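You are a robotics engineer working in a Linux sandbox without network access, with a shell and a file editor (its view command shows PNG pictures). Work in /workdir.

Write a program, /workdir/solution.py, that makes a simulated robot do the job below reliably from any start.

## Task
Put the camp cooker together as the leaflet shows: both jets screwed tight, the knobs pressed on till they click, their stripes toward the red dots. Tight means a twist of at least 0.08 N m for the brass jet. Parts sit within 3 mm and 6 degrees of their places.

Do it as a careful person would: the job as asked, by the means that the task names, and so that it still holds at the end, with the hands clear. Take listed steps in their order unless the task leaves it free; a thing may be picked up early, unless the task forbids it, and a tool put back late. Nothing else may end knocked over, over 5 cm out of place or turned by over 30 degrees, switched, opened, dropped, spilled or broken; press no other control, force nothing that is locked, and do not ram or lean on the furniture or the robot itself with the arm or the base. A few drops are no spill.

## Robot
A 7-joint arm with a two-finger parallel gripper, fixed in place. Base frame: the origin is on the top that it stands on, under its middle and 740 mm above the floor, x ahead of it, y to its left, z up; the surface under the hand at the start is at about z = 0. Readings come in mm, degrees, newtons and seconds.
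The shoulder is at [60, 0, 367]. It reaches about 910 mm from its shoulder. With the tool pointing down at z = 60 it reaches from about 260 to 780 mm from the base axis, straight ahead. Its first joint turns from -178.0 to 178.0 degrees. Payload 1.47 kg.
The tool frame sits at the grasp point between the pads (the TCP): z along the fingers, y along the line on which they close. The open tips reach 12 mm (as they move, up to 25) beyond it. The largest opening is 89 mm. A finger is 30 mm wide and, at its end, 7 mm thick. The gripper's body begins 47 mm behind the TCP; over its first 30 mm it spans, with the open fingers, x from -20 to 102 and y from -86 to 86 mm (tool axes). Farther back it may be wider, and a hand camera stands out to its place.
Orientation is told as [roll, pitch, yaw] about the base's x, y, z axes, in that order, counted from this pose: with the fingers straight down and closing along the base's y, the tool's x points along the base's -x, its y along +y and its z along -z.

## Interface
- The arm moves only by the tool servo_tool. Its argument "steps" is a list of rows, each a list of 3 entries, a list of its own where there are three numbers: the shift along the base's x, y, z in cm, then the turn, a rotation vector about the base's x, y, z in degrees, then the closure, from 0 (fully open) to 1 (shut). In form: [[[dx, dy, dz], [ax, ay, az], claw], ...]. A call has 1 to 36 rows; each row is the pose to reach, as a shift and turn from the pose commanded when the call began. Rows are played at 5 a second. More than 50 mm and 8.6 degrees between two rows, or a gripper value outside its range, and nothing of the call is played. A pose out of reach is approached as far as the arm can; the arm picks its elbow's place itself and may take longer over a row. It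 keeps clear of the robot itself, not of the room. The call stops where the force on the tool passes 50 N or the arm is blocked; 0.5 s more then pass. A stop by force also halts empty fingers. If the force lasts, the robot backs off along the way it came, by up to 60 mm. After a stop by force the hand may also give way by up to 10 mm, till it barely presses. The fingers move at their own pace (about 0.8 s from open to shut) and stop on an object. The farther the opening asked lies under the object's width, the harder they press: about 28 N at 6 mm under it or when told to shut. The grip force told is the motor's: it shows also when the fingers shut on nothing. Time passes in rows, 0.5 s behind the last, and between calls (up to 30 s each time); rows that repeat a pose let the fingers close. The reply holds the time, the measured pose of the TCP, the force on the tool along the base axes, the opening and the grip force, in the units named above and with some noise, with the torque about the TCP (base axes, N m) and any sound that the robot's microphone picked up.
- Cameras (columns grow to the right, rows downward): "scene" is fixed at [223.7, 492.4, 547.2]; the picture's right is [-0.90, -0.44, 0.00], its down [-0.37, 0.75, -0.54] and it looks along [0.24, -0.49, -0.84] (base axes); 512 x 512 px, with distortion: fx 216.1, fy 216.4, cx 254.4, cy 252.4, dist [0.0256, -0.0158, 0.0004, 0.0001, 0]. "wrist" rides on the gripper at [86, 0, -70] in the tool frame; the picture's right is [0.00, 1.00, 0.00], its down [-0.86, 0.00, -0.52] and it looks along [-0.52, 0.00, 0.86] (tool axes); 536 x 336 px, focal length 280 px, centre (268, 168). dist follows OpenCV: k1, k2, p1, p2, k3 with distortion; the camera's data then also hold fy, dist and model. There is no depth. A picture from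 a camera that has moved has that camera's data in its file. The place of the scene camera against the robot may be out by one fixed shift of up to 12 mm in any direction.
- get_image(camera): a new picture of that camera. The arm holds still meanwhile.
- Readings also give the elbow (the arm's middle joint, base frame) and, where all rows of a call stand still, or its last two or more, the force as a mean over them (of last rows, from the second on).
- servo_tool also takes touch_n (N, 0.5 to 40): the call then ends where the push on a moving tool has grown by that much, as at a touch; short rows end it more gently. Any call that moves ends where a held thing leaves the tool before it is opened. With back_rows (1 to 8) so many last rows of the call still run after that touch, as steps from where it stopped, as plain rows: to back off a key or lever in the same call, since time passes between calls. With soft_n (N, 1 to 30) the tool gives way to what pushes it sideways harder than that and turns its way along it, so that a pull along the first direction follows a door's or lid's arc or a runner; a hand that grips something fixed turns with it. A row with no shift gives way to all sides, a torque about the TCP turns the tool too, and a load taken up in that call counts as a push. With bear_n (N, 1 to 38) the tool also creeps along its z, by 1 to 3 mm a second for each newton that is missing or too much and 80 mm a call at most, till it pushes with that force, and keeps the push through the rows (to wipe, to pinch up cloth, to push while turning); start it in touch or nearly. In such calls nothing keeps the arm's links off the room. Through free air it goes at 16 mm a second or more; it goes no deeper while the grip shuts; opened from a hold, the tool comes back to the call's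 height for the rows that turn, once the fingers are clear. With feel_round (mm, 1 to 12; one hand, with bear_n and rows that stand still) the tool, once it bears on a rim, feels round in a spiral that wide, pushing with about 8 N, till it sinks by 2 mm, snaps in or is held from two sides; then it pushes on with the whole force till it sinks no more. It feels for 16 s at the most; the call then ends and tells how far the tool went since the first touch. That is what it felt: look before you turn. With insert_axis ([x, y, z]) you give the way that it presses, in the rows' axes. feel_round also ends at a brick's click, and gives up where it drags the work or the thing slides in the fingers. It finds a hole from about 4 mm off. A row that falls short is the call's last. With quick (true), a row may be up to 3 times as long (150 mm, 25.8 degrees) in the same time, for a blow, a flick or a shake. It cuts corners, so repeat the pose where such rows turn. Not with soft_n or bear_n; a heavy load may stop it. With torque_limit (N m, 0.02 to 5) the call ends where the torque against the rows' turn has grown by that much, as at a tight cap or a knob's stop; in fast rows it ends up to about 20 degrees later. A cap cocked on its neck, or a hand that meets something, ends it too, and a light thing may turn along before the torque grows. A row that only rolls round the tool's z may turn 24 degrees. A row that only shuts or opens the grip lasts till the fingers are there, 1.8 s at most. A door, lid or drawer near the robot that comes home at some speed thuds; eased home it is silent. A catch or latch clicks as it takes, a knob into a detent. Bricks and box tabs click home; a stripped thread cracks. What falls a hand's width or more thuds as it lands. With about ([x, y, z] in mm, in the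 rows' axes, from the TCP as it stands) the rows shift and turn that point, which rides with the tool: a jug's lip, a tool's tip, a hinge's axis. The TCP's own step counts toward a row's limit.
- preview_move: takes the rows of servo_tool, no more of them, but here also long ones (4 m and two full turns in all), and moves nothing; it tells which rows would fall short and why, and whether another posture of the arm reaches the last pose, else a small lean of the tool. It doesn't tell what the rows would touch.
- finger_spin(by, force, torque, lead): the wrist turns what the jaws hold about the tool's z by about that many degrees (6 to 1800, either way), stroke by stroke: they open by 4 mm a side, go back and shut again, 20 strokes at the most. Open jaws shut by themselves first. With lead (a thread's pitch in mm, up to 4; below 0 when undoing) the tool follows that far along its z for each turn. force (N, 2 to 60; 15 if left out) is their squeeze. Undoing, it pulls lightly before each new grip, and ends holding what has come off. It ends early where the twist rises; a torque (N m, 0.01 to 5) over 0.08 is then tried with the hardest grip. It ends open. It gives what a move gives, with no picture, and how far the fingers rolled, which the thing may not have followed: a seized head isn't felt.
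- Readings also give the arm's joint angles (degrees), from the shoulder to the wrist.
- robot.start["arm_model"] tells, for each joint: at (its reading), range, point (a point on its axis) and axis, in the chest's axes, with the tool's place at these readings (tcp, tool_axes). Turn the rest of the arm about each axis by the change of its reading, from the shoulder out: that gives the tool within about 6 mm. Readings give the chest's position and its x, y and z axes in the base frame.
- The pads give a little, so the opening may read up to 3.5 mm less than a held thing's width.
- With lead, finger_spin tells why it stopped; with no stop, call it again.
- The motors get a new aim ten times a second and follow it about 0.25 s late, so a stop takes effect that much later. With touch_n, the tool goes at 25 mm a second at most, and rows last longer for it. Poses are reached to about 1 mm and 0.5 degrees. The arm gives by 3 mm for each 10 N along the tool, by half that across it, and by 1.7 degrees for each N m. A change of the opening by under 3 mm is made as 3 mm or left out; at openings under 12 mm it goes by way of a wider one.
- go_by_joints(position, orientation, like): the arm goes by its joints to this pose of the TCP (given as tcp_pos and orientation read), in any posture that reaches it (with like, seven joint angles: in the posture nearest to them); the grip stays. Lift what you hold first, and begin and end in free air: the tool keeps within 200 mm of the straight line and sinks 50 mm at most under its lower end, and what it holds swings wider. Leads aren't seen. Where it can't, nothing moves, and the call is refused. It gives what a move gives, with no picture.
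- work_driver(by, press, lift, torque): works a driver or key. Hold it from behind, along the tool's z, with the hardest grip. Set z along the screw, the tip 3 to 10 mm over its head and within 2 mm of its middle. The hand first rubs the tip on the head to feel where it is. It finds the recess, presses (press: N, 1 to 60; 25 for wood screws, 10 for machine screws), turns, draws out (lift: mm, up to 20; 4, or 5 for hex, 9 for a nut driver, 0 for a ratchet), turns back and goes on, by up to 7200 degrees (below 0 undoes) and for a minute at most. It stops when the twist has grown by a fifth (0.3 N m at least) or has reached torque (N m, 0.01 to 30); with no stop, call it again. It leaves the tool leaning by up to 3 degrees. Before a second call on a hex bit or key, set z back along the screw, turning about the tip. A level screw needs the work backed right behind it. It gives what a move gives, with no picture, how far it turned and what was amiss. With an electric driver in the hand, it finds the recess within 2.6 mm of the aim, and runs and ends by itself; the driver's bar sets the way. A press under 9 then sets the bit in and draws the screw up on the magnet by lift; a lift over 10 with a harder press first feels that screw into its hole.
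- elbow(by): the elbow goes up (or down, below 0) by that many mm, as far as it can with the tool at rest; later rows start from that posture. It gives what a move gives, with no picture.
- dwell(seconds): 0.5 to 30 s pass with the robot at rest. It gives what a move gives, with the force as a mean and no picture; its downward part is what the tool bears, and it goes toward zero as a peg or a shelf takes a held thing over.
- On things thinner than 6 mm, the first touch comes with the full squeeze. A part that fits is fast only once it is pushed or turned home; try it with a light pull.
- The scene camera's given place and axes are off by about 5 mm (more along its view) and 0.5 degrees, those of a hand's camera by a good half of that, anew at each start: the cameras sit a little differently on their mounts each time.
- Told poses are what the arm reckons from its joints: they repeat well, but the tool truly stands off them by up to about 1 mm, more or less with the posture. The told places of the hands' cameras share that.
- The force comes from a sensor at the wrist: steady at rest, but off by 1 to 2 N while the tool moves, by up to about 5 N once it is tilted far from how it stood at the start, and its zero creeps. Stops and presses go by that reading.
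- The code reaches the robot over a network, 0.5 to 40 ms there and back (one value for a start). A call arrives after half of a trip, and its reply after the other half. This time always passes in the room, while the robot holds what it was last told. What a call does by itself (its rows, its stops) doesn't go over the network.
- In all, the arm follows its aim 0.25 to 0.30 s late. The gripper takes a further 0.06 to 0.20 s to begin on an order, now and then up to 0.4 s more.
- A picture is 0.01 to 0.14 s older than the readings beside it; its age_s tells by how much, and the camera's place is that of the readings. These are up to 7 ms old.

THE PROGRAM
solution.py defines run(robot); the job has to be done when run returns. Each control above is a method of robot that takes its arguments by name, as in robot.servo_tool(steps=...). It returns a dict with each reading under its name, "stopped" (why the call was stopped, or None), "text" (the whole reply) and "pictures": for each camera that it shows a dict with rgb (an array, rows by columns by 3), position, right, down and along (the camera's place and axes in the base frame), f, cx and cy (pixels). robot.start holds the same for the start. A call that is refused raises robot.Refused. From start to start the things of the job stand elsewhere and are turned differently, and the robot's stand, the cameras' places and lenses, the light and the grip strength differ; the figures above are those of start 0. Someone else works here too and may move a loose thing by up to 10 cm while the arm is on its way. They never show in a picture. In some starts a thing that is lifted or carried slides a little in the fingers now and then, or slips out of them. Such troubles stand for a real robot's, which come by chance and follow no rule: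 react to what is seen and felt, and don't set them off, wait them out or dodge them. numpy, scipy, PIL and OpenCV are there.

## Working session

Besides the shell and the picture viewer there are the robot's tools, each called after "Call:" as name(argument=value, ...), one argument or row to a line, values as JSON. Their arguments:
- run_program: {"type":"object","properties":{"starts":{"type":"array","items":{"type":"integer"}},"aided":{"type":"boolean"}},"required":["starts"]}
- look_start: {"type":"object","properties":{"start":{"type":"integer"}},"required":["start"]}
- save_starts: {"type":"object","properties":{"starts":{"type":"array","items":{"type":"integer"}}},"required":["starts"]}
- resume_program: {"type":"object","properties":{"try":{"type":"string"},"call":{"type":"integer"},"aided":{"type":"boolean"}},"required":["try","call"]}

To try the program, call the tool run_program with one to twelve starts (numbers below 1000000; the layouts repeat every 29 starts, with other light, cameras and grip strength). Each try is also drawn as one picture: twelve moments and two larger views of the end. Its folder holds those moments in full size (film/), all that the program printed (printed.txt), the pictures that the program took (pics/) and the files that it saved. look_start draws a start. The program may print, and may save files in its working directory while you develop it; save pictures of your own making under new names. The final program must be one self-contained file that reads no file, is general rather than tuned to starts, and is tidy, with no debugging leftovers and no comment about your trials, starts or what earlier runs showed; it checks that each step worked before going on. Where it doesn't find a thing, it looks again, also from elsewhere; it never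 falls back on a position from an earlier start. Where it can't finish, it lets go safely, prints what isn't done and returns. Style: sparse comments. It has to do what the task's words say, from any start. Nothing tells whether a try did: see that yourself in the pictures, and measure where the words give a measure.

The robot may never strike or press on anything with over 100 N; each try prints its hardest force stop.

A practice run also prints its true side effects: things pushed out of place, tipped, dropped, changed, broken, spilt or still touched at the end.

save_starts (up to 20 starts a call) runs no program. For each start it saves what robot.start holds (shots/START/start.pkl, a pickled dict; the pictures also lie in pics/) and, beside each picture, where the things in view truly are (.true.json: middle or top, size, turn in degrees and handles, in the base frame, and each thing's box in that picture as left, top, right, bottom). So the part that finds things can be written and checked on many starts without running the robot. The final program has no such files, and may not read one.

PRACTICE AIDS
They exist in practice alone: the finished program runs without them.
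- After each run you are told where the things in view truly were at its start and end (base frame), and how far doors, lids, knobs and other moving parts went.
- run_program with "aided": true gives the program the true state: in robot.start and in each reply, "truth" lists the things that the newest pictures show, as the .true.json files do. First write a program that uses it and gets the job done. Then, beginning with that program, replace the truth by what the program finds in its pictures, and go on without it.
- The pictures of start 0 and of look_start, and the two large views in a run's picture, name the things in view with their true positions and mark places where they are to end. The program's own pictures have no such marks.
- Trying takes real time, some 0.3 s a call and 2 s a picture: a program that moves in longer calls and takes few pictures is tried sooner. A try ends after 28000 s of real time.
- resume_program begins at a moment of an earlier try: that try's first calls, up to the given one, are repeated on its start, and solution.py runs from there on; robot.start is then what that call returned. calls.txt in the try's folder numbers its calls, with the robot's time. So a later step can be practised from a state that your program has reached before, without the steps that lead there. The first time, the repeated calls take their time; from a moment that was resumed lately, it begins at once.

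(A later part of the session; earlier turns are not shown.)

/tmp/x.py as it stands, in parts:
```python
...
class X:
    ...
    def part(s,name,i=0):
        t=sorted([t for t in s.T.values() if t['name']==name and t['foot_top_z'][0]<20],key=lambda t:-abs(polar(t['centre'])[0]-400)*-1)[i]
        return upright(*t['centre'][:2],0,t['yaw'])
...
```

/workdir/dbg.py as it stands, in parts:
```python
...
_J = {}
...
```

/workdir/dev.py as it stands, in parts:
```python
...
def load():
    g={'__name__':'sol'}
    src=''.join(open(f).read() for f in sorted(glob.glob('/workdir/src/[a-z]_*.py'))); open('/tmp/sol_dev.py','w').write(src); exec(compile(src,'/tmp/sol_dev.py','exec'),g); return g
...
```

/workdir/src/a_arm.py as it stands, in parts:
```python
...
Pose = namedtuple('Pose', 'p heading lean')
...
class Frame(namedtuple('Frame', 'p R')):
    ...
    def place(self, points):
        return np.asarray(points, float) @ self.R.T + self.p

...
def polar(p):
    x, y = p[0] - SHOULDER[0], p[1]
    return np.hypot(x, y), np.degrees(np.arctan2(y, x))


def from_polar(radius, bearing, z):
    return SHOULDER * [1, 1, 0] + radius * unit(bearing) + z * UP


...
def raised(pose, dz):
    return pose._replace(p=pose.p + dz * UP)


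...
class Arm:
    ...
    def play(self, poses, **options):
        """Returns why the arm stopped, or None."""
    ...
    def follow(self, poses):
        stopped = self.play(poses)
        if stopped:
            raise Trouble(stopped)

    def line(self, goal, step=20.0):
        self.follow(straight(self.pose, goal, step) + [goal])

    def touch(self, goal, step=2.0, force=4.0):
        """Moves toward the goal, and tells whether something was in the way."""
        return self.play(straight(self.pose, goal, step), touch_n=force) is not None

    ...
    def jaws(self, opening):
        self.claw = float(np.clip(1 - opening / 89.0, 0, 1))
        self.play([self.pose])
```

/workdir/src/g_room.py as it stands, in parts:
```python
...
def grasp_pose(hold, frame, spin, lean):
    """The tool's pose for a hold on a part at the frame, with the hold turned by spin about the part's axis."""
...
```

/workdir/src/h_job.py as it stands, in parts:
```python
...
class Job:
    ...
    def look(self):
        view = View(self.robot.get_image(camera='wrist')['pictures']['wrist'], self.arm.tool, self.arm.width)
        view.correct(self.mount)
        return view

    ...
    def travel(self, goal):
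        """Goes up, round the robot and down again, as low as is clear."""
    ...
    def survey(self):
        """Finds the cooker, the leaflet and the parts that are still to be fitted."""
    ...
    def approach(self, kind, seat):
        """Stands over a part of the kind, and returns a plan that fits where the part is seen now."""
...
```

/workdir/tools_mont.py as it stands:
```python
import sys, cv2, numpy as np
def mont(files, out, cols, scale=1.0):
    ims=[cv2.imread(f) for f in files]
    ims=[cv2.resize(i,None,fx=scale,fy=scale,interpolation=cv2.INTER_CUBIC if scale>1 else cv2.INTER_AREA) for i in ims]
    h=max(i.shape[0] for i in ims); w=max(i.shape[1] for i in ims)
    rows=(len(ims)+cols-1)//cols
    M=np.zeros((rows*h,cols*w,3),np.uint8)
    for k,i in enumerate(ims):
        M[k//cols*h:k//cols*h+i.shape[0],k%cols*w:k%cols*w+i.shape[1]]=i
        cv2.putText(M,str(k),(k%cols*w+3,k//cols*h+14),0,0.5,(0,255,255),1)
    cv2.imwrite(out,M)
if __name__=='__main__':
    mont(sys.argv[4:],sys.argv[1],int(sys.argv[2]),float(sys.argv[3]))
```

```bash
cd /workdir && cat src/h_job.py
```

```text
# ---------------------------------------------------------------- the job

STEPS = ([(kind, upright(x, y, z, yaw)) for kinds, y, z, yaw in (
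    ((JET, JET), BURNER_Y, 69, 0), ((DISH, DISH), BURNER_Y, DECK, 0), (RINGS, BURNER_Y, 57.3, 0), (CAPS, BURNER_Y, 84.7, 0),
    ((SUPPORT, SUPPORT), BURNER_Y, DECK, 0), ((KNOB, KNOB), SPINDLE_Y, 57.5, 90)) for kind, x in zip(kinds, SIDES)]
    + [(SHIELD, upright(x, y, DECK, yaw)) for x, y, yaw in SLOTS])
OFFSETS = np.array([(x, y, 0) for x in np.arange(-4, 4.1, 0.4) for y in np.arange(-5.2, 5.3, 0.4)])
Load = namedtuple('Load', 'kind hold held width source lean take')


class Job:
    def __init__(self, robot):
        self.robot, self.arm = robot, Arm(robot)
        self.mount, self.case, self.leaflet = np.zeros(6), None, None
        self.loose, self.table, self.rack = [], [], []
        self.todo, self.done = list(STEPS), []
        self.load, self.opening = None, 89.0

    def look(self):
        view = View(self.robot.get_image(camera='wrist')['pictures']['wrist'], self.arm.tool, self.arm.width)
        view.correct(self.mount)
        return view

    def blocks(self, without=None):
        rows = [np.array(STAND_BLOCKS, float)] + [blocks_at(RACK_BLOCKS, frame) for frame in self.rack]
        rows += [blocks_at(part.kind.blocks, part.frame) for part in self.loose if part is not without]
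        if self.case:
            rows += [blocks_at(CASE_BLOCKS, self.case)] + [blocks_at(kind.blocks, self.case * seat) for kind, seat in self.done]
        if self.leaflet:
            rows.append(blocks_at(LEAFLET_BLOCKS, self.leaflet))
        return np.vstack(rows)

    def travel(self, goal):
        """Goes up, round the robot and down again, as low as is clear."""
        arm, start, goal, blocks = self.arm, self.arm.pose, eased(goal), self.blocks()
        points = hand_points(arm.width)
        if self.load:
            points = np.vstack([points, self.load.held.place(self.load.kind.points)])
        low = max(start.p[2], goal.p[2], 115 + points[:, 2].max())
        near = np.linalg.norm((goal.p - start.p)[:2]) < 90 and abs(twist(goal) - twist(start)) < 25
        for z in np.arange(low, max(low + 1, 400), 15):
            (up, out), (down, back) = way_out(start, z), way_out(goal, z)
            across = [eased(q) for q in straight(up[-1], down[-1], 25)]
            way = across if near else out + swing(out[-1], back[-1], 4) + back
            if all(gap(blocks, tool_at(q).place(points) - 15 * UP) > 20 for q in way):
                break
        down = down[::-1] + [goal, goal]
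        if near:
            return arm.follow(up + across + down)
        arm.follow(up + out)
        for pose in swing(out[-1], back[-1], 70):
            arm.hop(pose)
        arm.follow(back[::-1] + down)

    # ------------------------------------------------------------ looking round

    def look_round(self):
        """Pictures of the whole table from above: an outer arc and an inner one."""
        arm, views = self.arm, []
        side = 1 if polar(arm.tool.p)[1] < 0 else -1
        arm.follow(way_out(arm.pose, 370)[0])
        for radius, z, lean, bearings in ((470, 370, -28, np.linspace(-76, 76, 5)), (390, 330, -5, np.linspace(70, -70, 5))):
            for bearing in side * bearings:
                arm.hop(Pose(from_polar(radius, bearing, z), bearing, lean))
                arm.follow([arm.pose])
                views.append(self.look())
        return views

    def look_at_case(self, case):
        """Close pictures from several sides, which also tell how the camera sits on its mount."""
        middle, views = case.p + DECK * UP, []
        bearing = polar(middle)[1]
        for heading, lean, height in ((100, -10, 170), (0, -20, 190), (0, 10, 130), (-100, -10, 170)):
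            R = axes(bearing + heading, lean)
            camera, sight = R @ [86, 0, -70], R @ [-0.39, 0, 0.93]
            self.travel(Pose(middle + sight * (height + camera[2]) / sight[2] - camera, bearing + heading, lean))
            views.append(self.look())
        found = [(view, frame) for view in views for frame, merit in [find_case([view])] if merit > 0.25]
        if len(found) < 3:
            raise Trouble('the cooker does not show clearly')
        views, frames = zip(*found)
        self.case, self.mount = calibrate(case_shape, frames, views)
        return list(views)

    def survey(self):
        """Finds the cooker, the leaflet and the parts that are still to be fitted."""
        self.arm.jaws(89)
        views = self.look_round()
        case, merit = find_case(views)
        if merit < 0.15:
            raise Trouble('the cooker was not found')
        self.case = case
        self.leaflet = self.find_leaflet(TopView(views, (250, -500), (850, 500)))
        if not self.done:
            views += self.look_at_case(case)
            for view in views:
                view.correct(self.mount)
        top = TopView(views, (-150, -750), (850, 750))
        self.loose = find_parts(top, [kind for kind, _ in self.todo], self.open_table(top))
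        self.table += [part.frame.p for part in self.loose]
        self.rack = [part.frame for part in self.loose if part.kind is SHIELD]

    def find_leaflet(self, top):
        x = top.points[..., 0]
        peaks = top.peaks(LEAFLET, 1, (x > 400) & (x < 680) & self.open_table(top, leaflet=False))
        return peaks[0][1] if peaks else self.leaflet

    def open_table(self, top, leaflet=True):
        points = np.insert(top.points, 2, 0, axis=-1)
        taken = np.all(np.abs(self.case.local(points)[..., :2]) < [186, 110], axis=-1)
        taken |= (points[..., 0] < 130) & (np.abs(points[..., 1] - 42) < 167)
        if leaflet and self.leaflet:
            x, y, _ = np.moveaxis(self.leaflet.local(points), -1, 0)
            taken |= (np.abs(x) < 212) & (y > 0)
        return ~taken

    def find_again(self, part, view):
        """Where the part is now; it may have been moved a little way."""
        kind = part.kind
        frame, share = fit(kind.shape, part.frame, [view], (5, 5, 0, 0, 0, 6 * bool(kind.symmetry)), (10, 7, 5, 3, 2, 1.5))
        if share > 0.6 and (kind is not KNOB or stripe_light(frame, [view]) > 0.4):
            return frame
        top = TopView([view], part.frame.p[:2] - 190, part.frame.p[:2] + 190)
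        others = [other.frame.p for other in self.loose if other is not part]
        found = [new.frame for new in find_parts(top, [kind] * 4, self.open_table(top))
                 if all(np.linalg.norm((new.frame.p - p)[:2]) > 15 for p in others)]
        if not found:
            raise Lost(f'the {kind.name} is not where it was')
        return min(found, key=lambda frame: np.linalg.norm(frame.p - part.frame.p))

    # ------------------------------------------------------------ taking a part

    def choose(self, kind, seat):
        parts = [part for part in self.loose if part.kind is kind]
        if not parts:
            raise Lost(f'no {kind.name} was found')
        plans = [plan_seating(part, seat, self.blocks(part)) for part in parts]
        if min(plan.cost for plan in plans) > 2 * DETOUR and kind is not SHIELD:
            plans += [plan_detour(part, seat, self.blocks(part), self.table) for part in parts]
        plan = min(plans, key=lambda plan: plan.cost)
        if plan.hold is None:
            raise Trouble(f'no clear way to move the {kind.name}')
        return plan

    def approach(self, kind, seat):
        """Stands over a part of the kind, and returns a plan that fits where the part is seen now."""
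        for _ in range(4):
            plan = self.choose(kind, seat)
            self.opening = plan.hold.width + SLACK
            self.arm.claw = 1 - self.opening / 89
            pose = grasp_pose(plan.hold, plan.part.frame, plan.take, plan.lean)
            self.travel(side_look(plan.part.frame) if kind is SHIELD else raised(pose, 65))
            part = Part(kind, self.find_again(plan.part, self.look()))
            self.loose = [part if other is plan.part else other for other in self.loose]
            change = plan.part.frame.inverse() * part.frame
            if np.linalg.norm(change.p) < 8 and abs(change.yaw) < 10:
                return plan._replace(part=part)
        raise Trouble(f'the {kind.name} is seen in a different place each time')

    def take(self, plan):
        arm, kind, hold = self.arm, plan.part.kind, plan.hold
        pose = grasp_pose(hold, plan.part.frame, plan.take, plan.lean)
        if kind is SHIELD:
            self.travel(raised(pose, 50))
        arm.line(raised(pose, min(kind.height - hold.tips + 8, 32)))
        if arm.touch(pose, 3):
            raise Lost(f'something is in the way of the {kind.name}')
        arm.jaws(0)
        arm.play([pose])
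        if abs(arm.width - hold.width) > 2.5:
            raise Trouble(f'the {kind.name} was not gripped')
        view = self.look()
        frame, _ = fit(kind.shape, plan.part.frame, [view], (1, 1, 0, 0, 0, 2 * bool(kind.symmetry)), (6, 4, 3, 2, 1.5))
        if kind is SHIELD and agreement(bead_ends, frame, [view]) < 0.4:
            raise Trouble('the wind shield was gripped off its middle')
        before, after, meant = arm.tool.local(plan.part.frame.p), arm.tool.local(frame.p), tool_at(pose).inverse() * plan.part.frame
        place = after if abs(after[0] - before[0]) > 1.5 else (before + after) / 2
        held = Frame(np.array([place[0], meant.p[1], place[2]]), meant.R)
        self.loose = [part for part in self.loose if part is not plan.part]
        self.load = Load(kind, hold, held, arm.width, plan.part.frame, plan.lean, plan.take)
        arm.line(raised(pose, 26 if kind is SHIELD else 8), 8)

    # ------------------------------------------------------------ fitting a part

    def pose_at(self, seat, heading, lean):
        """The tool's pose, near the given heading and lean, that stands the held part at the seat."""
        kind, held = self.load.kind, self.load.held
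        R = axes(heading, lean) @ held.R
        lean -= np.degrees(np.arcsin(R[:, 2] @ unit(heading)))
        if kind.symmetry:
            heading -= wrap(Frame(seat.p, R).yaw - seat.yaw, kind.symmetry)
        return Pose(seat.p - axes(heading, lean) @ held.p, heading, lean)

    def holding(self):
        return self.load is not None and self.arm.width > self.load.width - 2.5

    def check_load(self, view):
        load = self.load
        if not self.holding():
            raise Trouble(f'the {load.kind.name} slipped out of the fingers')
        pads = upright(*view.tool.place([0, 0, 15]), self.arm.pose.heading)
        frame, share = fit(load.kind.shape, view.tool * load.held, [view], (0, 1, 4, 0, 0, 0), (8, 6, 4, 3, 2, 1.5), pads)
        slide = (frame.p - view.tool.place(load.held.p))[2]
        if slide < -1:
            self.load = load._replace(held=load.held._replace(p=load.held.p + slide * view.tool.R[2]))

    def check_case(self, view):
        case, share = fit(case_shape, self.case, [view], (3, 3, 1, 0.1, 0.1, 0.5))
        if share < 0.4:
            case, merit = find_case([view])
            if merit < 0.15:
                raise Lost('the cooker is not where it was')
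        self.case = case

    def lower(self, pose):
        """Lowers the held part into its seat; where it catches, tries the likeliest offset not yet tried."""
        arm, kind = self.arm, self.load.kind
        R = turn('z', pose.heading)
        likely = np.exp(-0.5 * ((OFFSETS / [1.5, 2.5 if kind is SHIELD else 1.2, 1]) ** 2).sum(1))
        height = kind.entry + 7
        for _ in range(16):
            aim = pose._replace(p=pose.p + R @ OFFSETS[likely.argmax()])
            arm.line(raised(aim, height))
            if not arm.touch(raised(aim, -6), 1.0, 3.0):
                raise Trouble(f'the {kind.name} meets nothing at its seat')
            reached = (arm.tool.p - pose.p) @ R
            if reached[2] < (5.5 if kind is JET else min(kind.entry / 2, 5)):
                return
            likely *= 1 - 0.9 * np.exp(-0.5 * (((OFFSETS - reached) / [0.8, 1.5 if kind is SHIELD else 0.8, np.inf]) ** 2).sum(1))
            height = max(reached[2], kind.entry) + 3
            arm.follow([raised(arm.pose, height - reached[2])])
        raise Trouble(f'the {kind.name} does not go into its seat')

    def screw(self):
        arm, top = self.arm, self.arm.tool.p[2]
        for _ in range(4):
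            reply = arm.read(self.robot.finger_spin(by=1080, lead=1.0, torque=0.12))
            arm.aim, arm.claw = arm.tool, 1 - arm.width / 89
            if 'twist' in (reply['stopped'] or ''):
                return
        raise Trouble('the jet does not get tight')

    def press(self):
        arm, pose = self.arm, self.arm.pose
        for depth in range(1, 20):
            if 'snap' in arm.heard or arm.force[2] > 41 or arm.play([raised(pose, -depth)]):
                break
        arm.line(pose, 4)
        if 'snap' not in arm.heard:
            raise Trouble('the knob does not click')

    def let_go(self):
        """Opens a little and draws back upward."""
        arm, load = self.arm, self.load
        arm.jaws(load.hold.width + SLACK)
        self.load = None
        arm.line(raised(arm.pose, min(load.kind.height - load.hold.tips + 6, 28)), 10)

    def set_down(self, plan):
        kind = plan.part.kind
        pose = self.pose_at(plan.seat, plan.seat.yaw + plan.leave + plan.hold.heading, plan.lean)
        self.travel(raised(pose, 20))
        self.arm.touch(raised(pose, -4))
        frame = self.arm.tool * self.load.held
        self.let_go()
        self.loose.append(Part(kind, upright(*frame.p[:2], 0, frame.yaw)))

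    def seat(self, plan, seat):
        arm, kind = self.arm, plan.part.kind
        heading = plan.seat.yaw + plan.leave + plan.hold.heading
        self.travel(raised(self.pose_at(self.case * seat, heading, plan.lean), kind.entry + 35))
        view = self.look()
        self.check_load(view)
        self.check_case(view)
        arm.heard = ''
        self.lower(self.pose_at(self.case * seat, heading, plan.lean))
        if kind is JET:
            self.screw()
        if kind is KNOB:
            self.press()
        self.let_go()
        if kind is SHIELD:
            self.travel(side_look(self.case * seat))
        else:
            arm.follow(way_out(arm.pose, arm.pose.p[2] + 35)[0])
        self.check_seated(kind, seat, self.look())

    def check_seated(self, kind, seat, view):
        place = self.case * seat
        frame, share = fit(kind.shape, place, [view], (3, 3, 0, 0, 0, 4 * bool(kind.symmetry)), (8, 5, 3, 2, 1.5))
        off = place.inverse() * frame
        if kind not in (JET, KNOB) and (share < 0.45 or np.linalg.norm(off.p) > 2.7 + 2 * (kind is SHIELD) or abs(off.yaw) > 5):
            self.loose.append(Part(kind, frame))
            raise Trouble(f'the {kind.name} does not sit in its place')

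    def fit_part(self, kind, seat):
        for _ in range(3):
            place = self.case * seat
            plan = self.approach(kind, place)
            self.take(plan)
            if plan.seat is place:
                return self.seat(plan, seat)
            self.set_down(plan)
        raise Trouble(f'the {kind.name} cannot be held as its seat needs')

    def free_hand(self):
        """After a trouble: sets down what is held, opens and rises. Tells whether a part was lost."""
        arm, load = self.arm, self.load
        if self.holding():
            arm.play(way_out(arm.pose, max(arm.pose.p[2], 0) + 25)[0])
            self.set_down(Plan(0, Part(load.kind, load.source), load.source, load.hold, load.lean, load.take, load.take))
            return False
        self.load = None
        arm.jaws(max(arm.width, self.opening))
        arm.play(way_out(arm.pose, max(arm.pose.p[2], 140))[0])
        return load is not None

    def retire(self):
        pose = self.arm.pose
        self.arm.follow(sum(way_out(pose, max(pose.p[2], 300)), []))


def run(robot):
    job, lost, failures = Job(robot), True, 0
    while job.todo and failures < 5:
        try:
            if failures:
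                lost |= job.free_hand()
            if lost:
                job.survey()
                lost = False
            job.fit_part(*job.todo[0])
            job.done.append(job.todo.pop(0))
            failures = 0
        except (Trouble, robot.Refused) as trouble:
            lost |= isinstance(trouble, Lost)
            failures += 1
    job.free_hand()
    job.retire()
```

```bash
cd /workdir; cat dbg.py; cat resume.sh build.sh; cat dev.py; ls runs | tail -30
```

```text
# ======== development log (not part of the final file)
np.set_printoptions(precision=1, suppress=True, linewidth=200)
import pickle as _pk, traceback as _tb, time as _time
_J = {}
_L = []
def _log(*a): _L.append(' '.join(map(str, ('[%d %.0fs]' % (_J.get('n', 0), _J.get('t', 0)), *a))))
def _wrap(cls, name, after=None, before=None):
    f = getattr(cls, name) if isinstance(cls, type) else cls[name]
    def g(*a, **k):
        if before: before(*a, **k)
        r = f(*a, **k)
        if after: after(r, *a, **k)
        return r
    setattr(cls, name, g) if isinstance(cls, type) else cls.__setitem__(name, g)
class _R:
    Refused = None
    def __init__(s, r): s.r = r; s.start = r.start; s.Refused = r.Refused
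    def __getattr__(s, name):
        def call(**k):
            _J['n'] = _J.get('n', 0) + 1
            o = getattr(s.r, name)(**k); _J['t'] = o.get('t', _J.get('t', 0))
            if 'truth' in o: _J['truth'] = o['truth']
            if 'joint angles' in o: _J['last'] = o
            st = o.get('stopped')
            if name == 'finger_spin': _log('spin', o['tcp_pos'], st and st[:60], o.get('fingers rolled'), o.get('strokes'), o['wrist_torque'], o['width'])
            elif (st and 'changed by as much' not in st) or 'out of reach' in o['text']: _log('STOP', name, st, o['tcp_pos'], o['wrist_force'], o['joint angles'], o['text'][-150:].replace('\n', '|') if not st else '')
            if 'heard' in o: _log('heard', o['heard'], o['wrist_force'])
            return o
        return call
def _fit_log(r, shape, frame, views, spread, *a, **k):
    if _J.get('fit'):
        d = frame.inverse() * r[0]; ax = views[0].tool.R
        _log('   ', _J['fit'], (r[0].p - frame.p) @ ax, Rotation.from_matrix(r[0].R @ frame.R.T).as_rotvec(degrees=True) @ ax, '%.2f' % r[1])
_wrap(globals(), 'fit', _fit_log)
def _tag(name):
    f = getattr(Job, name)
    def g(*a, **k):
        old = _J.get('fit'); _J['fit'] = name
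        try: return f(*a, **k)
        finally: _J['fit'] = old
    setattr(Job, name, g)
for _n in ('find_again', 'take', 'check_load', 'check_case', 'check_seated'): _tag(_n)
def _mute(name):
    f = globals()[name]
    def g(*a, **k):
        old = _J.get('fit'); _J['fit'] = None
        try: return f(*a, **k)
        finally: _J['fit'] = old
    globals()[name] = g
_mute('find_parts'); _mute('find_case')
def _plan_log(p, job, kind, seat):
    a, b = grasp_pose(p.hold, p.part.frame, p.take, p.lean), grasp_pose(p.hold, p.seat, p.leave, p.lean)
    _log(kind.name.upper(), p.part.frame.p[:2], 'cost %.0f lean %d' % (p.cost, p.lean), 'detour' * (p.seat is not seat), *['r%d b%d t%d' % (*polar(q.p), twist(q)) for q in (a, b)])
_wrap(Job, 'choose', _plan_log)
def _touch_log(r, arm, goal, *a, **k):
    if r: _log('    touch', arm.tool.p - goal.p, arm.force, 'w', arm.width)
_wrap(Arm, 'touch', _touch_log)
_wrap(Job, 'take', lambda r, job, plan: _log('    width', job.arm.width))
_wrap(Job, 'survey', lambda r, job: _log('SURVEY', len(job.loose), 'of', len(job.todo), job.case.p, '%.1f' % job.case.yaw, job.mount, job.leaflet and job.leaflet.p))
_wrap(Job, '__init__', lambda r, job, robot: _J.update(job=job))
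def _trouble(s, *a): Exception.__init__(s, *a); _log('TROUBLE', *a)
Trouble.__init__ = _trouble
_KINDS = {k.name: k for k in (JET, DISH, *RINGS, *CAPS, SUPPORT, KNOB, SHIELD)}
_SNAP = {}
def _f(f): return f and (f.p.tolist(), f.R.tolist())
def _F(f): return f and Frame(np.array(f[0]), np.array(f[1]))
def _snap(job, *a):
    _SNAP[_J.get('n', 0)] = dict(mount=job.mount.tolist(), case=_f(job.case), leaflet=_f(job.leaflet), loose=[(p.kind.name, _f(p.frame)) for p in job.loose],
        table=[p.tolist() for p in job.table], rack=[_f(f) for f in job.rack], done=len(job.done), claw=job.arm.claw)
_wrap(Job, 'fit_part', before=_snap)
def _restore(d):
    survey = Job.survey
    def first(job):
        Job.survey = survey
        job.mount, job.case, job.leaflet = np.array(d['mount']), _F(d['case']), _F(d['leaflet'])
        job.loose = [Part(_KINDS[n], _F(f)) for n, f in d['loose']]; job.table = [np.array(p) for p in d['table']]; job.rack = [_F(f) for f in d['rack']]
        job.done, job.todo, job.arm.claw = list(STEPS[:d['done']]), list(STEPS[d['done']:]), d['claw']
    Job.survey = first
_run = run
def run(robot):
    t0 = _time.process_time()
    try: _run(_R(robot))
    except Exception: print(_tb.format_exc()[-600:])
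    __import__('json').dump(_SNAP, open('snap.json', 'w'))
    open('log.txt', 'w').write('\n'.join(_L))
    print('\n'.join(l[:130] for l in _L if any(w in l for w in ('TROUBLE', 'STOP', 'SURVEY', 'detour'))))
    print('END', _J['t'], 'todo', [k.name for k, _ in _J['job'].todo])
    _log('END cpu %.0f' % (_time.process_time() - t0))
#!/bin/bash
# resume.sh RUN DONE [extra.py]: builds solution.py that goes on from the step DONE of RUN; prints the call number
python3 - "$1" "$2" <<'P'
import json,sys
S=json.load(open(f'/workdir/runs/{sys.argv[1]}/snap.json')); n=min(int(k) for k,v in S.items() if v['done']==int(sys.argv[2]))
open('/tmp/r.py','w').write(open('/workdir/dbg.py').read()+'\n_restore(%r)\n_J["n"]=%d\n'%(S[str(n)],n)); print('call',n)
P
[ -n "$3" ] && cat "$3" >> /tmp/r.py
/workdir/build.sh /tmp/r.py
#!/bin/bash
# usage: build.sh [extra.py]  -> solution.py
cd /workdir; cat src/[a-z]_*.py $1 > solution.py; python3 -c "import solution"
import json,glob,os,cv2,numpy as np,sys
np.set_printoptions(precision=2,suppress=True,linewidth=170)
def picture(f):
    j=json.load(open(f[:-4]+'.json')); j={k:(np.array(v) if isinstance(v,list) else v) for k,v in j.items()}
    j['rgb']=cv2.imread(f)[:,:,::-1].copy(); return j
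def dataset(run):
    fs=sorted(glob.glob(f'runs/{run}/pics/*wrist.png'))[1:]; log=json.load(open(f'runs/{run}/log.json'))
    T={}
    for l in log:
        for t in l['truth']: T[(t['name'],tuple(t['centre']))]=t
    return [picture(f) for f in fs],log,list(T.values())
def load():
    g={'__name__':'sol'}
    src=''.join(open(f).read() for f in sorted(glob.glob('/workdir/src/[a-z]_*.py'))); open('/tmp/sol_dev.py','w').write(src); exec(compile(src,'/tmp/sol_dev.py','exec'),g); return g
def view_of(S,p,opening=89):
    from scipy.spatial.transform import Rotation as Rot
    cam=S['Frame'](p['position'],Rot.from_matrix(np.c_[p['right'],p['down'],p['along']]).as_matrix())
    a=np.array([-.5167,0,.8562]); inl=S['Frame'](np.array([86.4,-.75,-70.3]),np.c_[[0,1,0],np.cross(a,[0,1,0]),a])
    return S['View'](p,cam*inl.inverse(),opening)
def overlay(S,v,items,k=4,box=None,size=None,gamma=.7):
    im=(255*(np.clip(v.rgb[:,:,::-1],0,255)/255)**gamma).astype(np.uint8); im[v.free==0]=im[v.free==0]*.7+[60,0,0]
    U=[v.project(S['moved'](sh(fr.local(v.camera.p)),fr)[:,:3]) for sh,fr in items]
    if box is None:
        A=np.vstack(U); lo=np.clip(A.min(0)-8,0,[500,300]); hi=np.clip(A.max(0)+8,lo+20,[536,336]); box=(int(lo[0]),int(lo[1]),int(hi[0]),int(hi[1]))
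    x0,y0,x1,y1=box
    if size: k=size/max(x1-x0,y1-y0)
    im=cv2.resize(im[y0:y1,x0:x1],None,fx=k,fy=k,interpolation=cv2.INTER_CUBIC)
    for u in np.vstack(U) if U else []:
        if np.abs(u).max()<2000: cv2.circle(im,(int(((u[0]-x0+.5)*k-.5)*8),int(((u[1]-y0+.5)*k-.5)*8)),9,(0,0,255),-1,cv2.LINE_AA,3)
    return im
def sheet(ims,cols,out='/workdir/v/a.png'):
    h=max(i.shape[0] for i in ims); w=max(i.shape[1] for i in ims); M=np.zeros(((len(ims)+cols-1)//cols*h,cols*w,3),np.uint8)
    for k,i in enumerate(ims): M[k//cols*h:k//cols*h+i.shape[0],k%cols*w:k%cols*w+i.shape[1]]=i
    cv2.imwrite(out,M)
def shot_truth(s):
    T={}
    for f in glob.glob(f'/workdir/shots/{s}/pics/*.true.json'):
        j=json.load(open(f)); j=[v for v in j.values() if isinstance(v,list) and v and isinstance(v[0],dict)][0]
        for t in j: T[t['name'],tuple(t['centre'])]=t
    return list(T.values())
009_start0
009_start1
009_start2
009_start3
009_start4
009_start5
009_start6
009_start7
009_start8
009_start9
010_start1
011_start1
012_start1
013_start1
014_start1
015_start1
016_start1
017_start1
018_start1
019_start1
020_start0
020_start1
020_start3
020_start4
020_start6
020_start7
021_start7
022_start4
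023_start1
023_start7
```

View /workdir/start0/pics/000_scene.png

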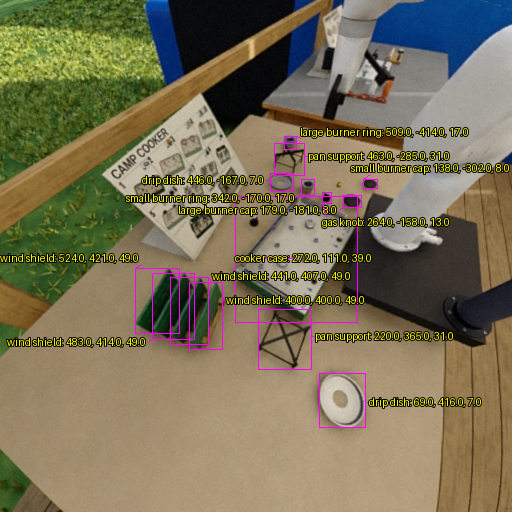

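```bash
cd /workdir && cat > /tmp/x1.py <<'E'

def _run(robot):
    job = Job(robot); job.survey(); arm = job.arm
    kind, seat = job.todo[0]
    plan = job.approach(kind, job.case*seat)
    print('part', plan.part.frame.p, plan.part.frame.yaw, [p.frame.p for p in job.loose])
    for tips in (62, 52, 46, 40, 34):
        hold = plan.hold._replace(tips=tips)
        pose = grasp_pose(hold, plan.part.frame, plan.take, plan.lean)
        arm.jaws(15)
        if tips == 62: job.travel(raised(pose, 50))
        t = arm.touch(pose, 2, 3)
        print(tips, 'touch', t, arm.tool.p - pose.p, arm.force)
        if t: break
        arm.jaws(0); arm.play([pose, pose]); print('   width', arm.width, arm.force)
        job.look()
    arm.jaws(15); arm.line(raised(arm.pose, 80))
    r, b = polar(arm.pose.p)
    a = Pose(from_polar(400, b, 220), b, 0); arm.line(a)
    J = lambda: (_J['last']['joint angles'], _J['last']['elbow'], _J['t'])
    print(J())
    s = -np.sign(b)
    for k in range(2):
        arm.follow([Pose(from_polar(400, b + s*d, 220), b + s*d, 0) for d in np.arange(0, 60.1, 3)]); b += s*60
        print('swung', J())
    o = robot.elbow(by=150); print('elbow', J(), o['tcp_pos'], arm.aim.p, o['text'][-300:])
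    o = robot.elbow(by=150); print('elbow', J(), o['tcp_pos'])
    arm.line(Pose(from_polar(260, b, 150), b, 0)); print('in', J())
E
./resume.sh 023_start7 12 /tmp/x1.py; grep -n "TROUBLE\|STOP\|heard" runs/023_start1/log.txt | cut -c1-220; grep -n -B6 "left the tool" runs/023_start1/log.txt | cut -c1-150
```

```text
call 324
4:[55 82s] TROUBLE the brass jet was not gripped
7:[59 87s] TROUBLE the brass jet is not where it was
78:[286 612s] STOP servo_tool stopped in row 10: the held thing left the tool; the commanded pose is now the measured one [235.3, -344.8, 154.6] [-0.2, -0.4, 0.2] [-58.9, 3.2, -4.1, 146.3, 0.9, 30.2, -3.7] 
79:[286 612s] heard thud [-0.2, -0.4, 0.2]
80:[286 612s] TROUBLE stopped in row 10: the held thing left the tool; the commanded pose is now the measured one
113:[409 783s] heard snap [-10.3, -7.6, 34.4]
119:[426 808s] STOP go_by_joints the held thing left the tool; the commanded pose is now the measured one [259.0, -276.8, 143.0] [0.4, 0.3, 0.8] [-51.3, -2.0, -3.1, 155.5, 0.3, 26.5, 12.0] 
120:[426 808s] heard thud [0.4, 0.3, 0.8]
121:[426 808s] TROUBLE the held thing left the tool; the commanded pose is now the measured one
123:[460 842s] TROUBLE no gas knob was found
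125:[494 877s] TROUBLE no gas knob was found
127:[528 912s] TROUBLE no gas knob was found
129:[562 948s] TROUBLE no gas knob was found
72-[270 591s]     touch [-0.2  0.4  5.8] [ 0.1 -0.1  0.4] w 57.5
73-[274 595s]     check_seated [ 0.1 -0.4 -0. ] [ 0. -0.  0.] 0.88
74-[274 595s] SMALL BURNER CAP [ 252.9 -380.1] cost 0 lean 0  r426 b-63 t3 r280 b-2 t-3
75-[279 603s]     find_again [-0.1 -0.2  0. ] [-0. -0. -0.] 1.00
76-[284 609s]     take [-0.7  0.2  0. ] [-0. -0. -0.] 0.49
77-[285 610s]     width 47.2
78:[286 612s] STOP servo_tool stopped in row 10: the held thing left the tool; the commanded pose is now the measured one [235.3, -344.8, 154.6] [-0.2
79-[286 612s] heard thud [-0.2, -0.4, 0.2]
80:[286 612s] TROUBLE stopped in row 10: the held thing left the tool; the commanded pose is now the measured one
--
113-[409 783s] heard snap [-10.3, -7.6, 34.4]
114-[414 788s]     check_seated [0.6 0.4 0. ] [-0.  0.  1.] 0.83
115-[414 788s] GAS KNOB [ 539.  -293.6] cost 11 lean 0 detour r561 b-31 t39 r384 b-61 t-30
116-[418 796s]     find_again [-0.3  0.2 -0. ] [0.  0.  0.4] 0.91
117-[423 802s]     take [-1.1  0.7  0. ] [0.  0.  0.6] 0.46
118-[424 803s]     width 31.3
119:[426 808s] STOP go_by_joints the held thing left the tool; the commanded pose is now the measured one [259.0, -276.8, 143.0] [0.4, 0.3, 0.8] [-51.
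120-[426 808s] heard thud [0.4, 0.3, 0.8]
121:[426 808s] TROUBLE the held thing left the tool; the commanded pose is now the measured one
```

Call:
resume_program(
  try="023_start7",
  call=324,
)

```text
start 7: the program ran to its end; ended at 737 s after 40 calls; force stops 0; side effects: none; picture: runs/024_start7/film.png
truly, at the start (base frame, mm): cooker case middle [295.0, 206.0, 39.0], turned 92.0 degrees; drip dish middle [123.0, 615.0, 7.0], turned -114.0 degrees; large burner ring middle [425.0, -232.0, 17.0], turned 164.0 degrees; large burner cap middle [159.0, -140.0, 8.0], turned 10.0 degrees; pan support middle [75.0, 337.0, 31.0], turned 122.0 degrees; drip dish middle [477.0, -88.0, 7.0], turned 84.0 degrees; small burner ring middle [295.0, -46.0, 17.0], turned 114.0 degrees; small burner cap middle [376.0, -77.0, 8.0], turned 41.0 degrees; pan support middle [537.0, -253.0, 31.0], turned 178.0 degrees; wind shield middle [242.0, 502.0, 49.0], turned -80.0 degrees; wind shield middle [284.0, 509.0, 49.0], turned -80.0 degrees; wind shield middle [325.0, 517.0, 49.0], turned -80.0 degrees; wind shield middle [366.0, 524.0, 49.0], turned -80.0 degrees; gas knob middle [232.0, -202.0, 13.0], turned -59.0 degrees; gas knob middle [215.0, -49.0, 13.0], turned 84.0 degrees; cooker leaflet middle [582.0, 223.0, 133.0], turned -93.0 degrees
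truly, at the end (base frame, mm): cooker case middle [295.0, 206.0, 39.0], turned 92.0 degrees; drip dish middle [286.0, 118.0, 62.0], turned 177.0 degrees; large burner ring middle [285.0, 119.0, 74.0], turned -135.0 degrees; large burner cap middle [285.0, 118.0, 93.0], turned 82.0 degrees; pan support middle [281.0, 279.0, 86.0], turned 91.0 degrees; drip dish middle [280.0, 278.0, 62.0], turned 156.0 degrees; small burner cap middle [280.0, 279.0, 93.0], turned 102.0 degrees; pan support middle [285.0, 118.0, 86.0], turned -178.0 degrees; wind shield middle [244.0, 502.0, 49.0], turned -80.0 degrees; wind shield middle [285.0, 509.0, 49.0], turned -80.0 degrees; wind shield middle [326.0, 517.0, 49.0], turned -80.0 degrees; wind shield middle [367.0, 524.0, 49.0], turned -80.0 degrees; gas knob middle [379.0, 121.0, 70.0], turned 92.0 degrees; gas knob middle [375.0, 281.0, 70.0], turned 91.0 degrees
part [244.4 502.    6. ] 100.0732581093268 [array([327.2, 516.6,   6. ]), array([244.4, 502. ,   6. ]), array([368.1, 524.1,   6. ]), array([284.9, 509.3,   6. ])]
62 touch False [-0.1  0.8  0.1] [-0.7 -0.1  0.9]
   width 5.7 [-0.6 -0.1  0.7]
52 touch False [-0.2  0.4  0.3] [-0.6 -0.3  0.7]
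   width 5.2 [-0.4 -0.1  0.9]
46 touch False [-0.3  0.2  0.2] [-0.6  0.1  0.7]
   width 5.2 [-0.6  0.2  1.2]
40 touch False [-0.2  0.2  0.2] [-1.2 -0.1  0.5]
   width 2.1 [-0.6 -0.1  0.7]
34 touch False [ 0.4 -0.1  0.2] [-0.8  0.3  0.8]
   width 2.1 [-1.   0.2  1.1]
([75.8, -4.0, -6.0, 140.7, -0.5, 43.1, 0.3], [73.1, 29.1, 663.1], 723.7)
swung ([41.3, -4.5, -31.7, 140.4, -2.8, 43.4, 1.8], [94.9, -6.0, 663.0], 728.5)
swung ([10.0, -7.9, -60.2, 140.5, -9.7, 43.7, 7.1], [54.0, -47.0, 661.0], 733.3)
elbow ([10.0, -7.8, -60.1, 140.5, -9.7, 43.7, 7.2], [54.0, -47.0, 661.0], 734.2) [316.0, -307.2, 220.0] [ 316.2 -307.2  220. ] wrist_torque: [0.03, 0.0, 0.03]
width: 14.8
finger_force: 0.1
joint angles: [10.0, -7.8, -60.1, 140.5, -9.7, 43.7, 7.2]
elbow: [54.0, -47.0, 661.0]
out of reach, approached as far as the arm can: row 1
chest position: [0.2, -0.1, 366.9]
chest axes: [[1.0, 0.0, 0.0], [0.0, 1.0, 0.0], [0.0, 0.0, 1.0]]
elbow ([10.0, -7.9, -60.1, 140.5, -9.7, 43.7, 7.2], [54.0, -47.0, 661.0], 735.1) [316.0, -307.2, 220.1]
in ([-10.9, -25.7, -48.7, 169.2, -35.7, 33.6, 24.2], [-42.1, -20.0, 646.0], 737.4)
[362 734s] STOP elbow None [316.0, -307.2, 220.0] [-0.1, -0.1, 0.7] [10.0, -7.8, -60.1, 140.5, -9.7, 43.7, 7.2] t of reach, approa
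[363 735s] STOP elbow None [316.0, -307.2, 220.1] [0.0, 0.0, 0.6] [10.0, -7.9, -60.1, 140.5, -9.7, 43.7, 7.2] t of reach, approach
END 737.4 todo ['wind shield', 'wind shield', 'wind shield', 'wind shield']
```

```bash
cd /workdir && ls runs/024_start7/pics | tail -14; python3 tools_mont.py v/a.png 2 1 $(ls runs/024_start7/pics/*wrist.png | tail -6)
```

```text
359_wrist.json
359_wrist.png
363_wrist.json
363_wrist.png
371_wrist.json
371_wrist.png
376_wrist.json
376_wrist.png
382_wrist.json
382_wrist.png
387_wrist.json
387_wrist.png
392_wrist.json
392_wrist.png
```

View /workdir/v/a.png

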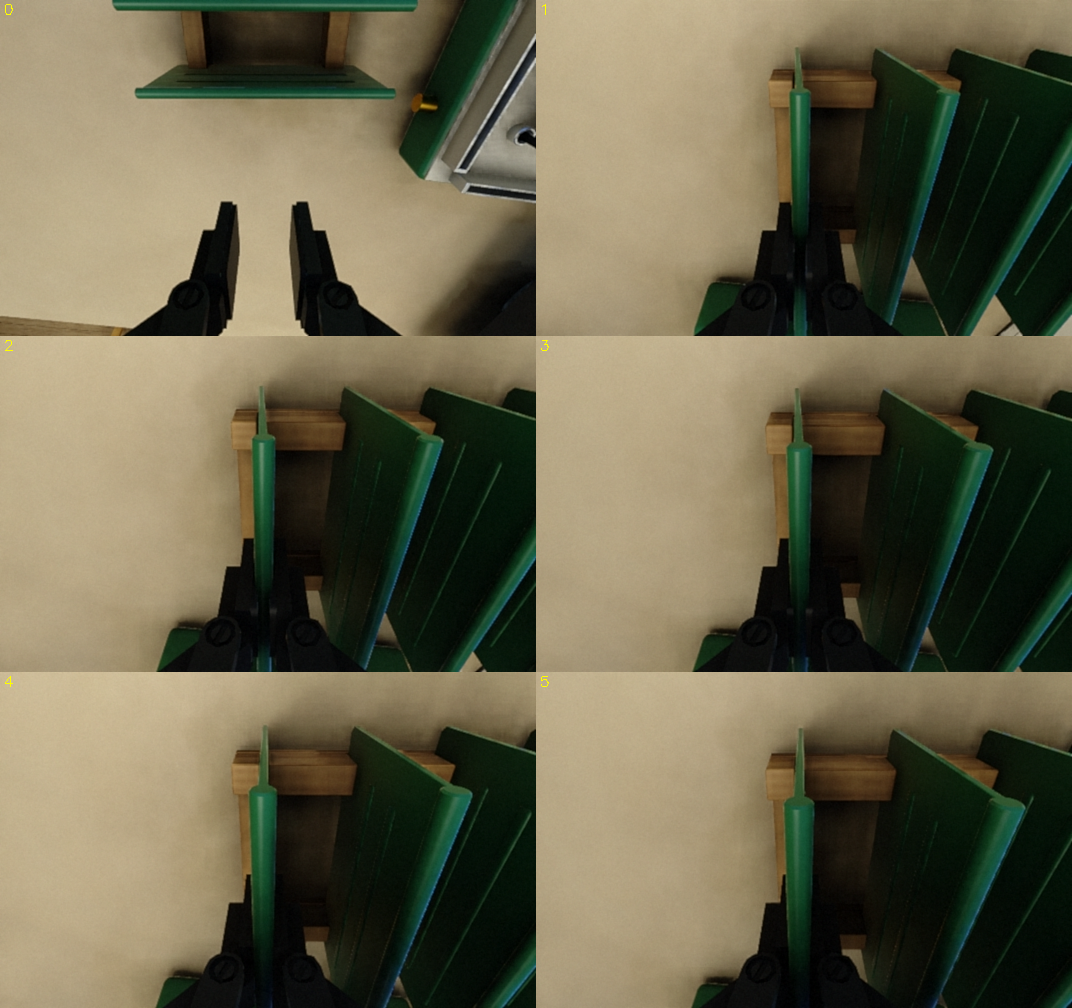

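```bash
cd /workdir
python3 - <<'P'
import pickle,numpy as np,dev
S=dev.load(); T=pickle.load(open('truth.pkl','rb'))
print(type(T), list(T[0])[:1] if not isinstance(T[0],dict) else list(T[0].items())[:1])
for s in range(20):
    for t in (T[s].values() if isinstance(T[s],dict) else T[s]):
        c=np.array(t['centre']); 
        if 'case' in t['name'] or 'leaflet' in t['name']: continue
        d=max(c[0]-137, c[1]-213, -130-c[1]); h=max(t['size'][:2])/2
        if d-h<12: print(s,t['name'],c,t['size'],t.get('turn', t.get('turn_deg')),'d',d)
P
```

```text
<class 'dict'> [{'name': 'cooker case', 'centre': [272.0, 111.0, 39.0], 'size': [356.0, 210.0, 77.0], 'yaw': -98.0, 'tilt': 0, 'foot_top_z': [0.0, 77.0]}]
7 large burner cap [ 159. -140.    8.] [58.0, 58.0, 15.0] None d 22.0
15 pan support [137. 262.  31.] [90.0, 90.0, 62.0] None d 49.0
17 pan support [159. 262.  31.] [90.0, 90.0, 62.0] None d 49.0
18 large burner ring [ 170. -142.   17.] [54.0, 53.0, 34.0] None d 33.0
```

```bash
cd /workdir && python3 - <<'P'
import pickle,numpy as np,dev
S=dev.load(); T=pickle.load(open('truth.pkl','rb'))
g=S
for s in range(20):
    for t in T[s]:
        if t['name'] not in ('pan support','large burner cap','large burner ring','drip dish'): continue
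        kind={k.name:k for k in (g['SUPPORT'],g['DISH'],*g['CAPS'],*g['RINGS'])}[t['name']]
        f=g['upright'](*t['centre'][:2],0,t['yaw']); P=f.place(kind.points); P[:,2]=0
        d=g['gap'](np.array(g['STAND_BLOCKS'],float),P)
        if d<25: print(s,t['name'],t['centre'],t['yaw'],'%.1f'%d)
P
ls shots/15/pics shots/17/pics
```

```text
7 large burner cap [159.0, -140.0, 8.0] 10.0 -1.7
15 pan support [137.0, 262.0, 31.0] -17.0 2.9
17 pan support [159.0, 262.0, 31.0] 73.0 8.5
18 large burner ring [170.0, -142.0, 17.0] 61.0 8.2
shots/15/pics:
000_scene.json
000_scene.png
000_scene.true.json
000_wrist.json
000_wrist.png
000_wrist.true.json

shots/17/pics:
000_scene.json
000_scene.png
000_scene.true.json
000_wrist.json
000_wrist.png
000_wrist.true.json
```

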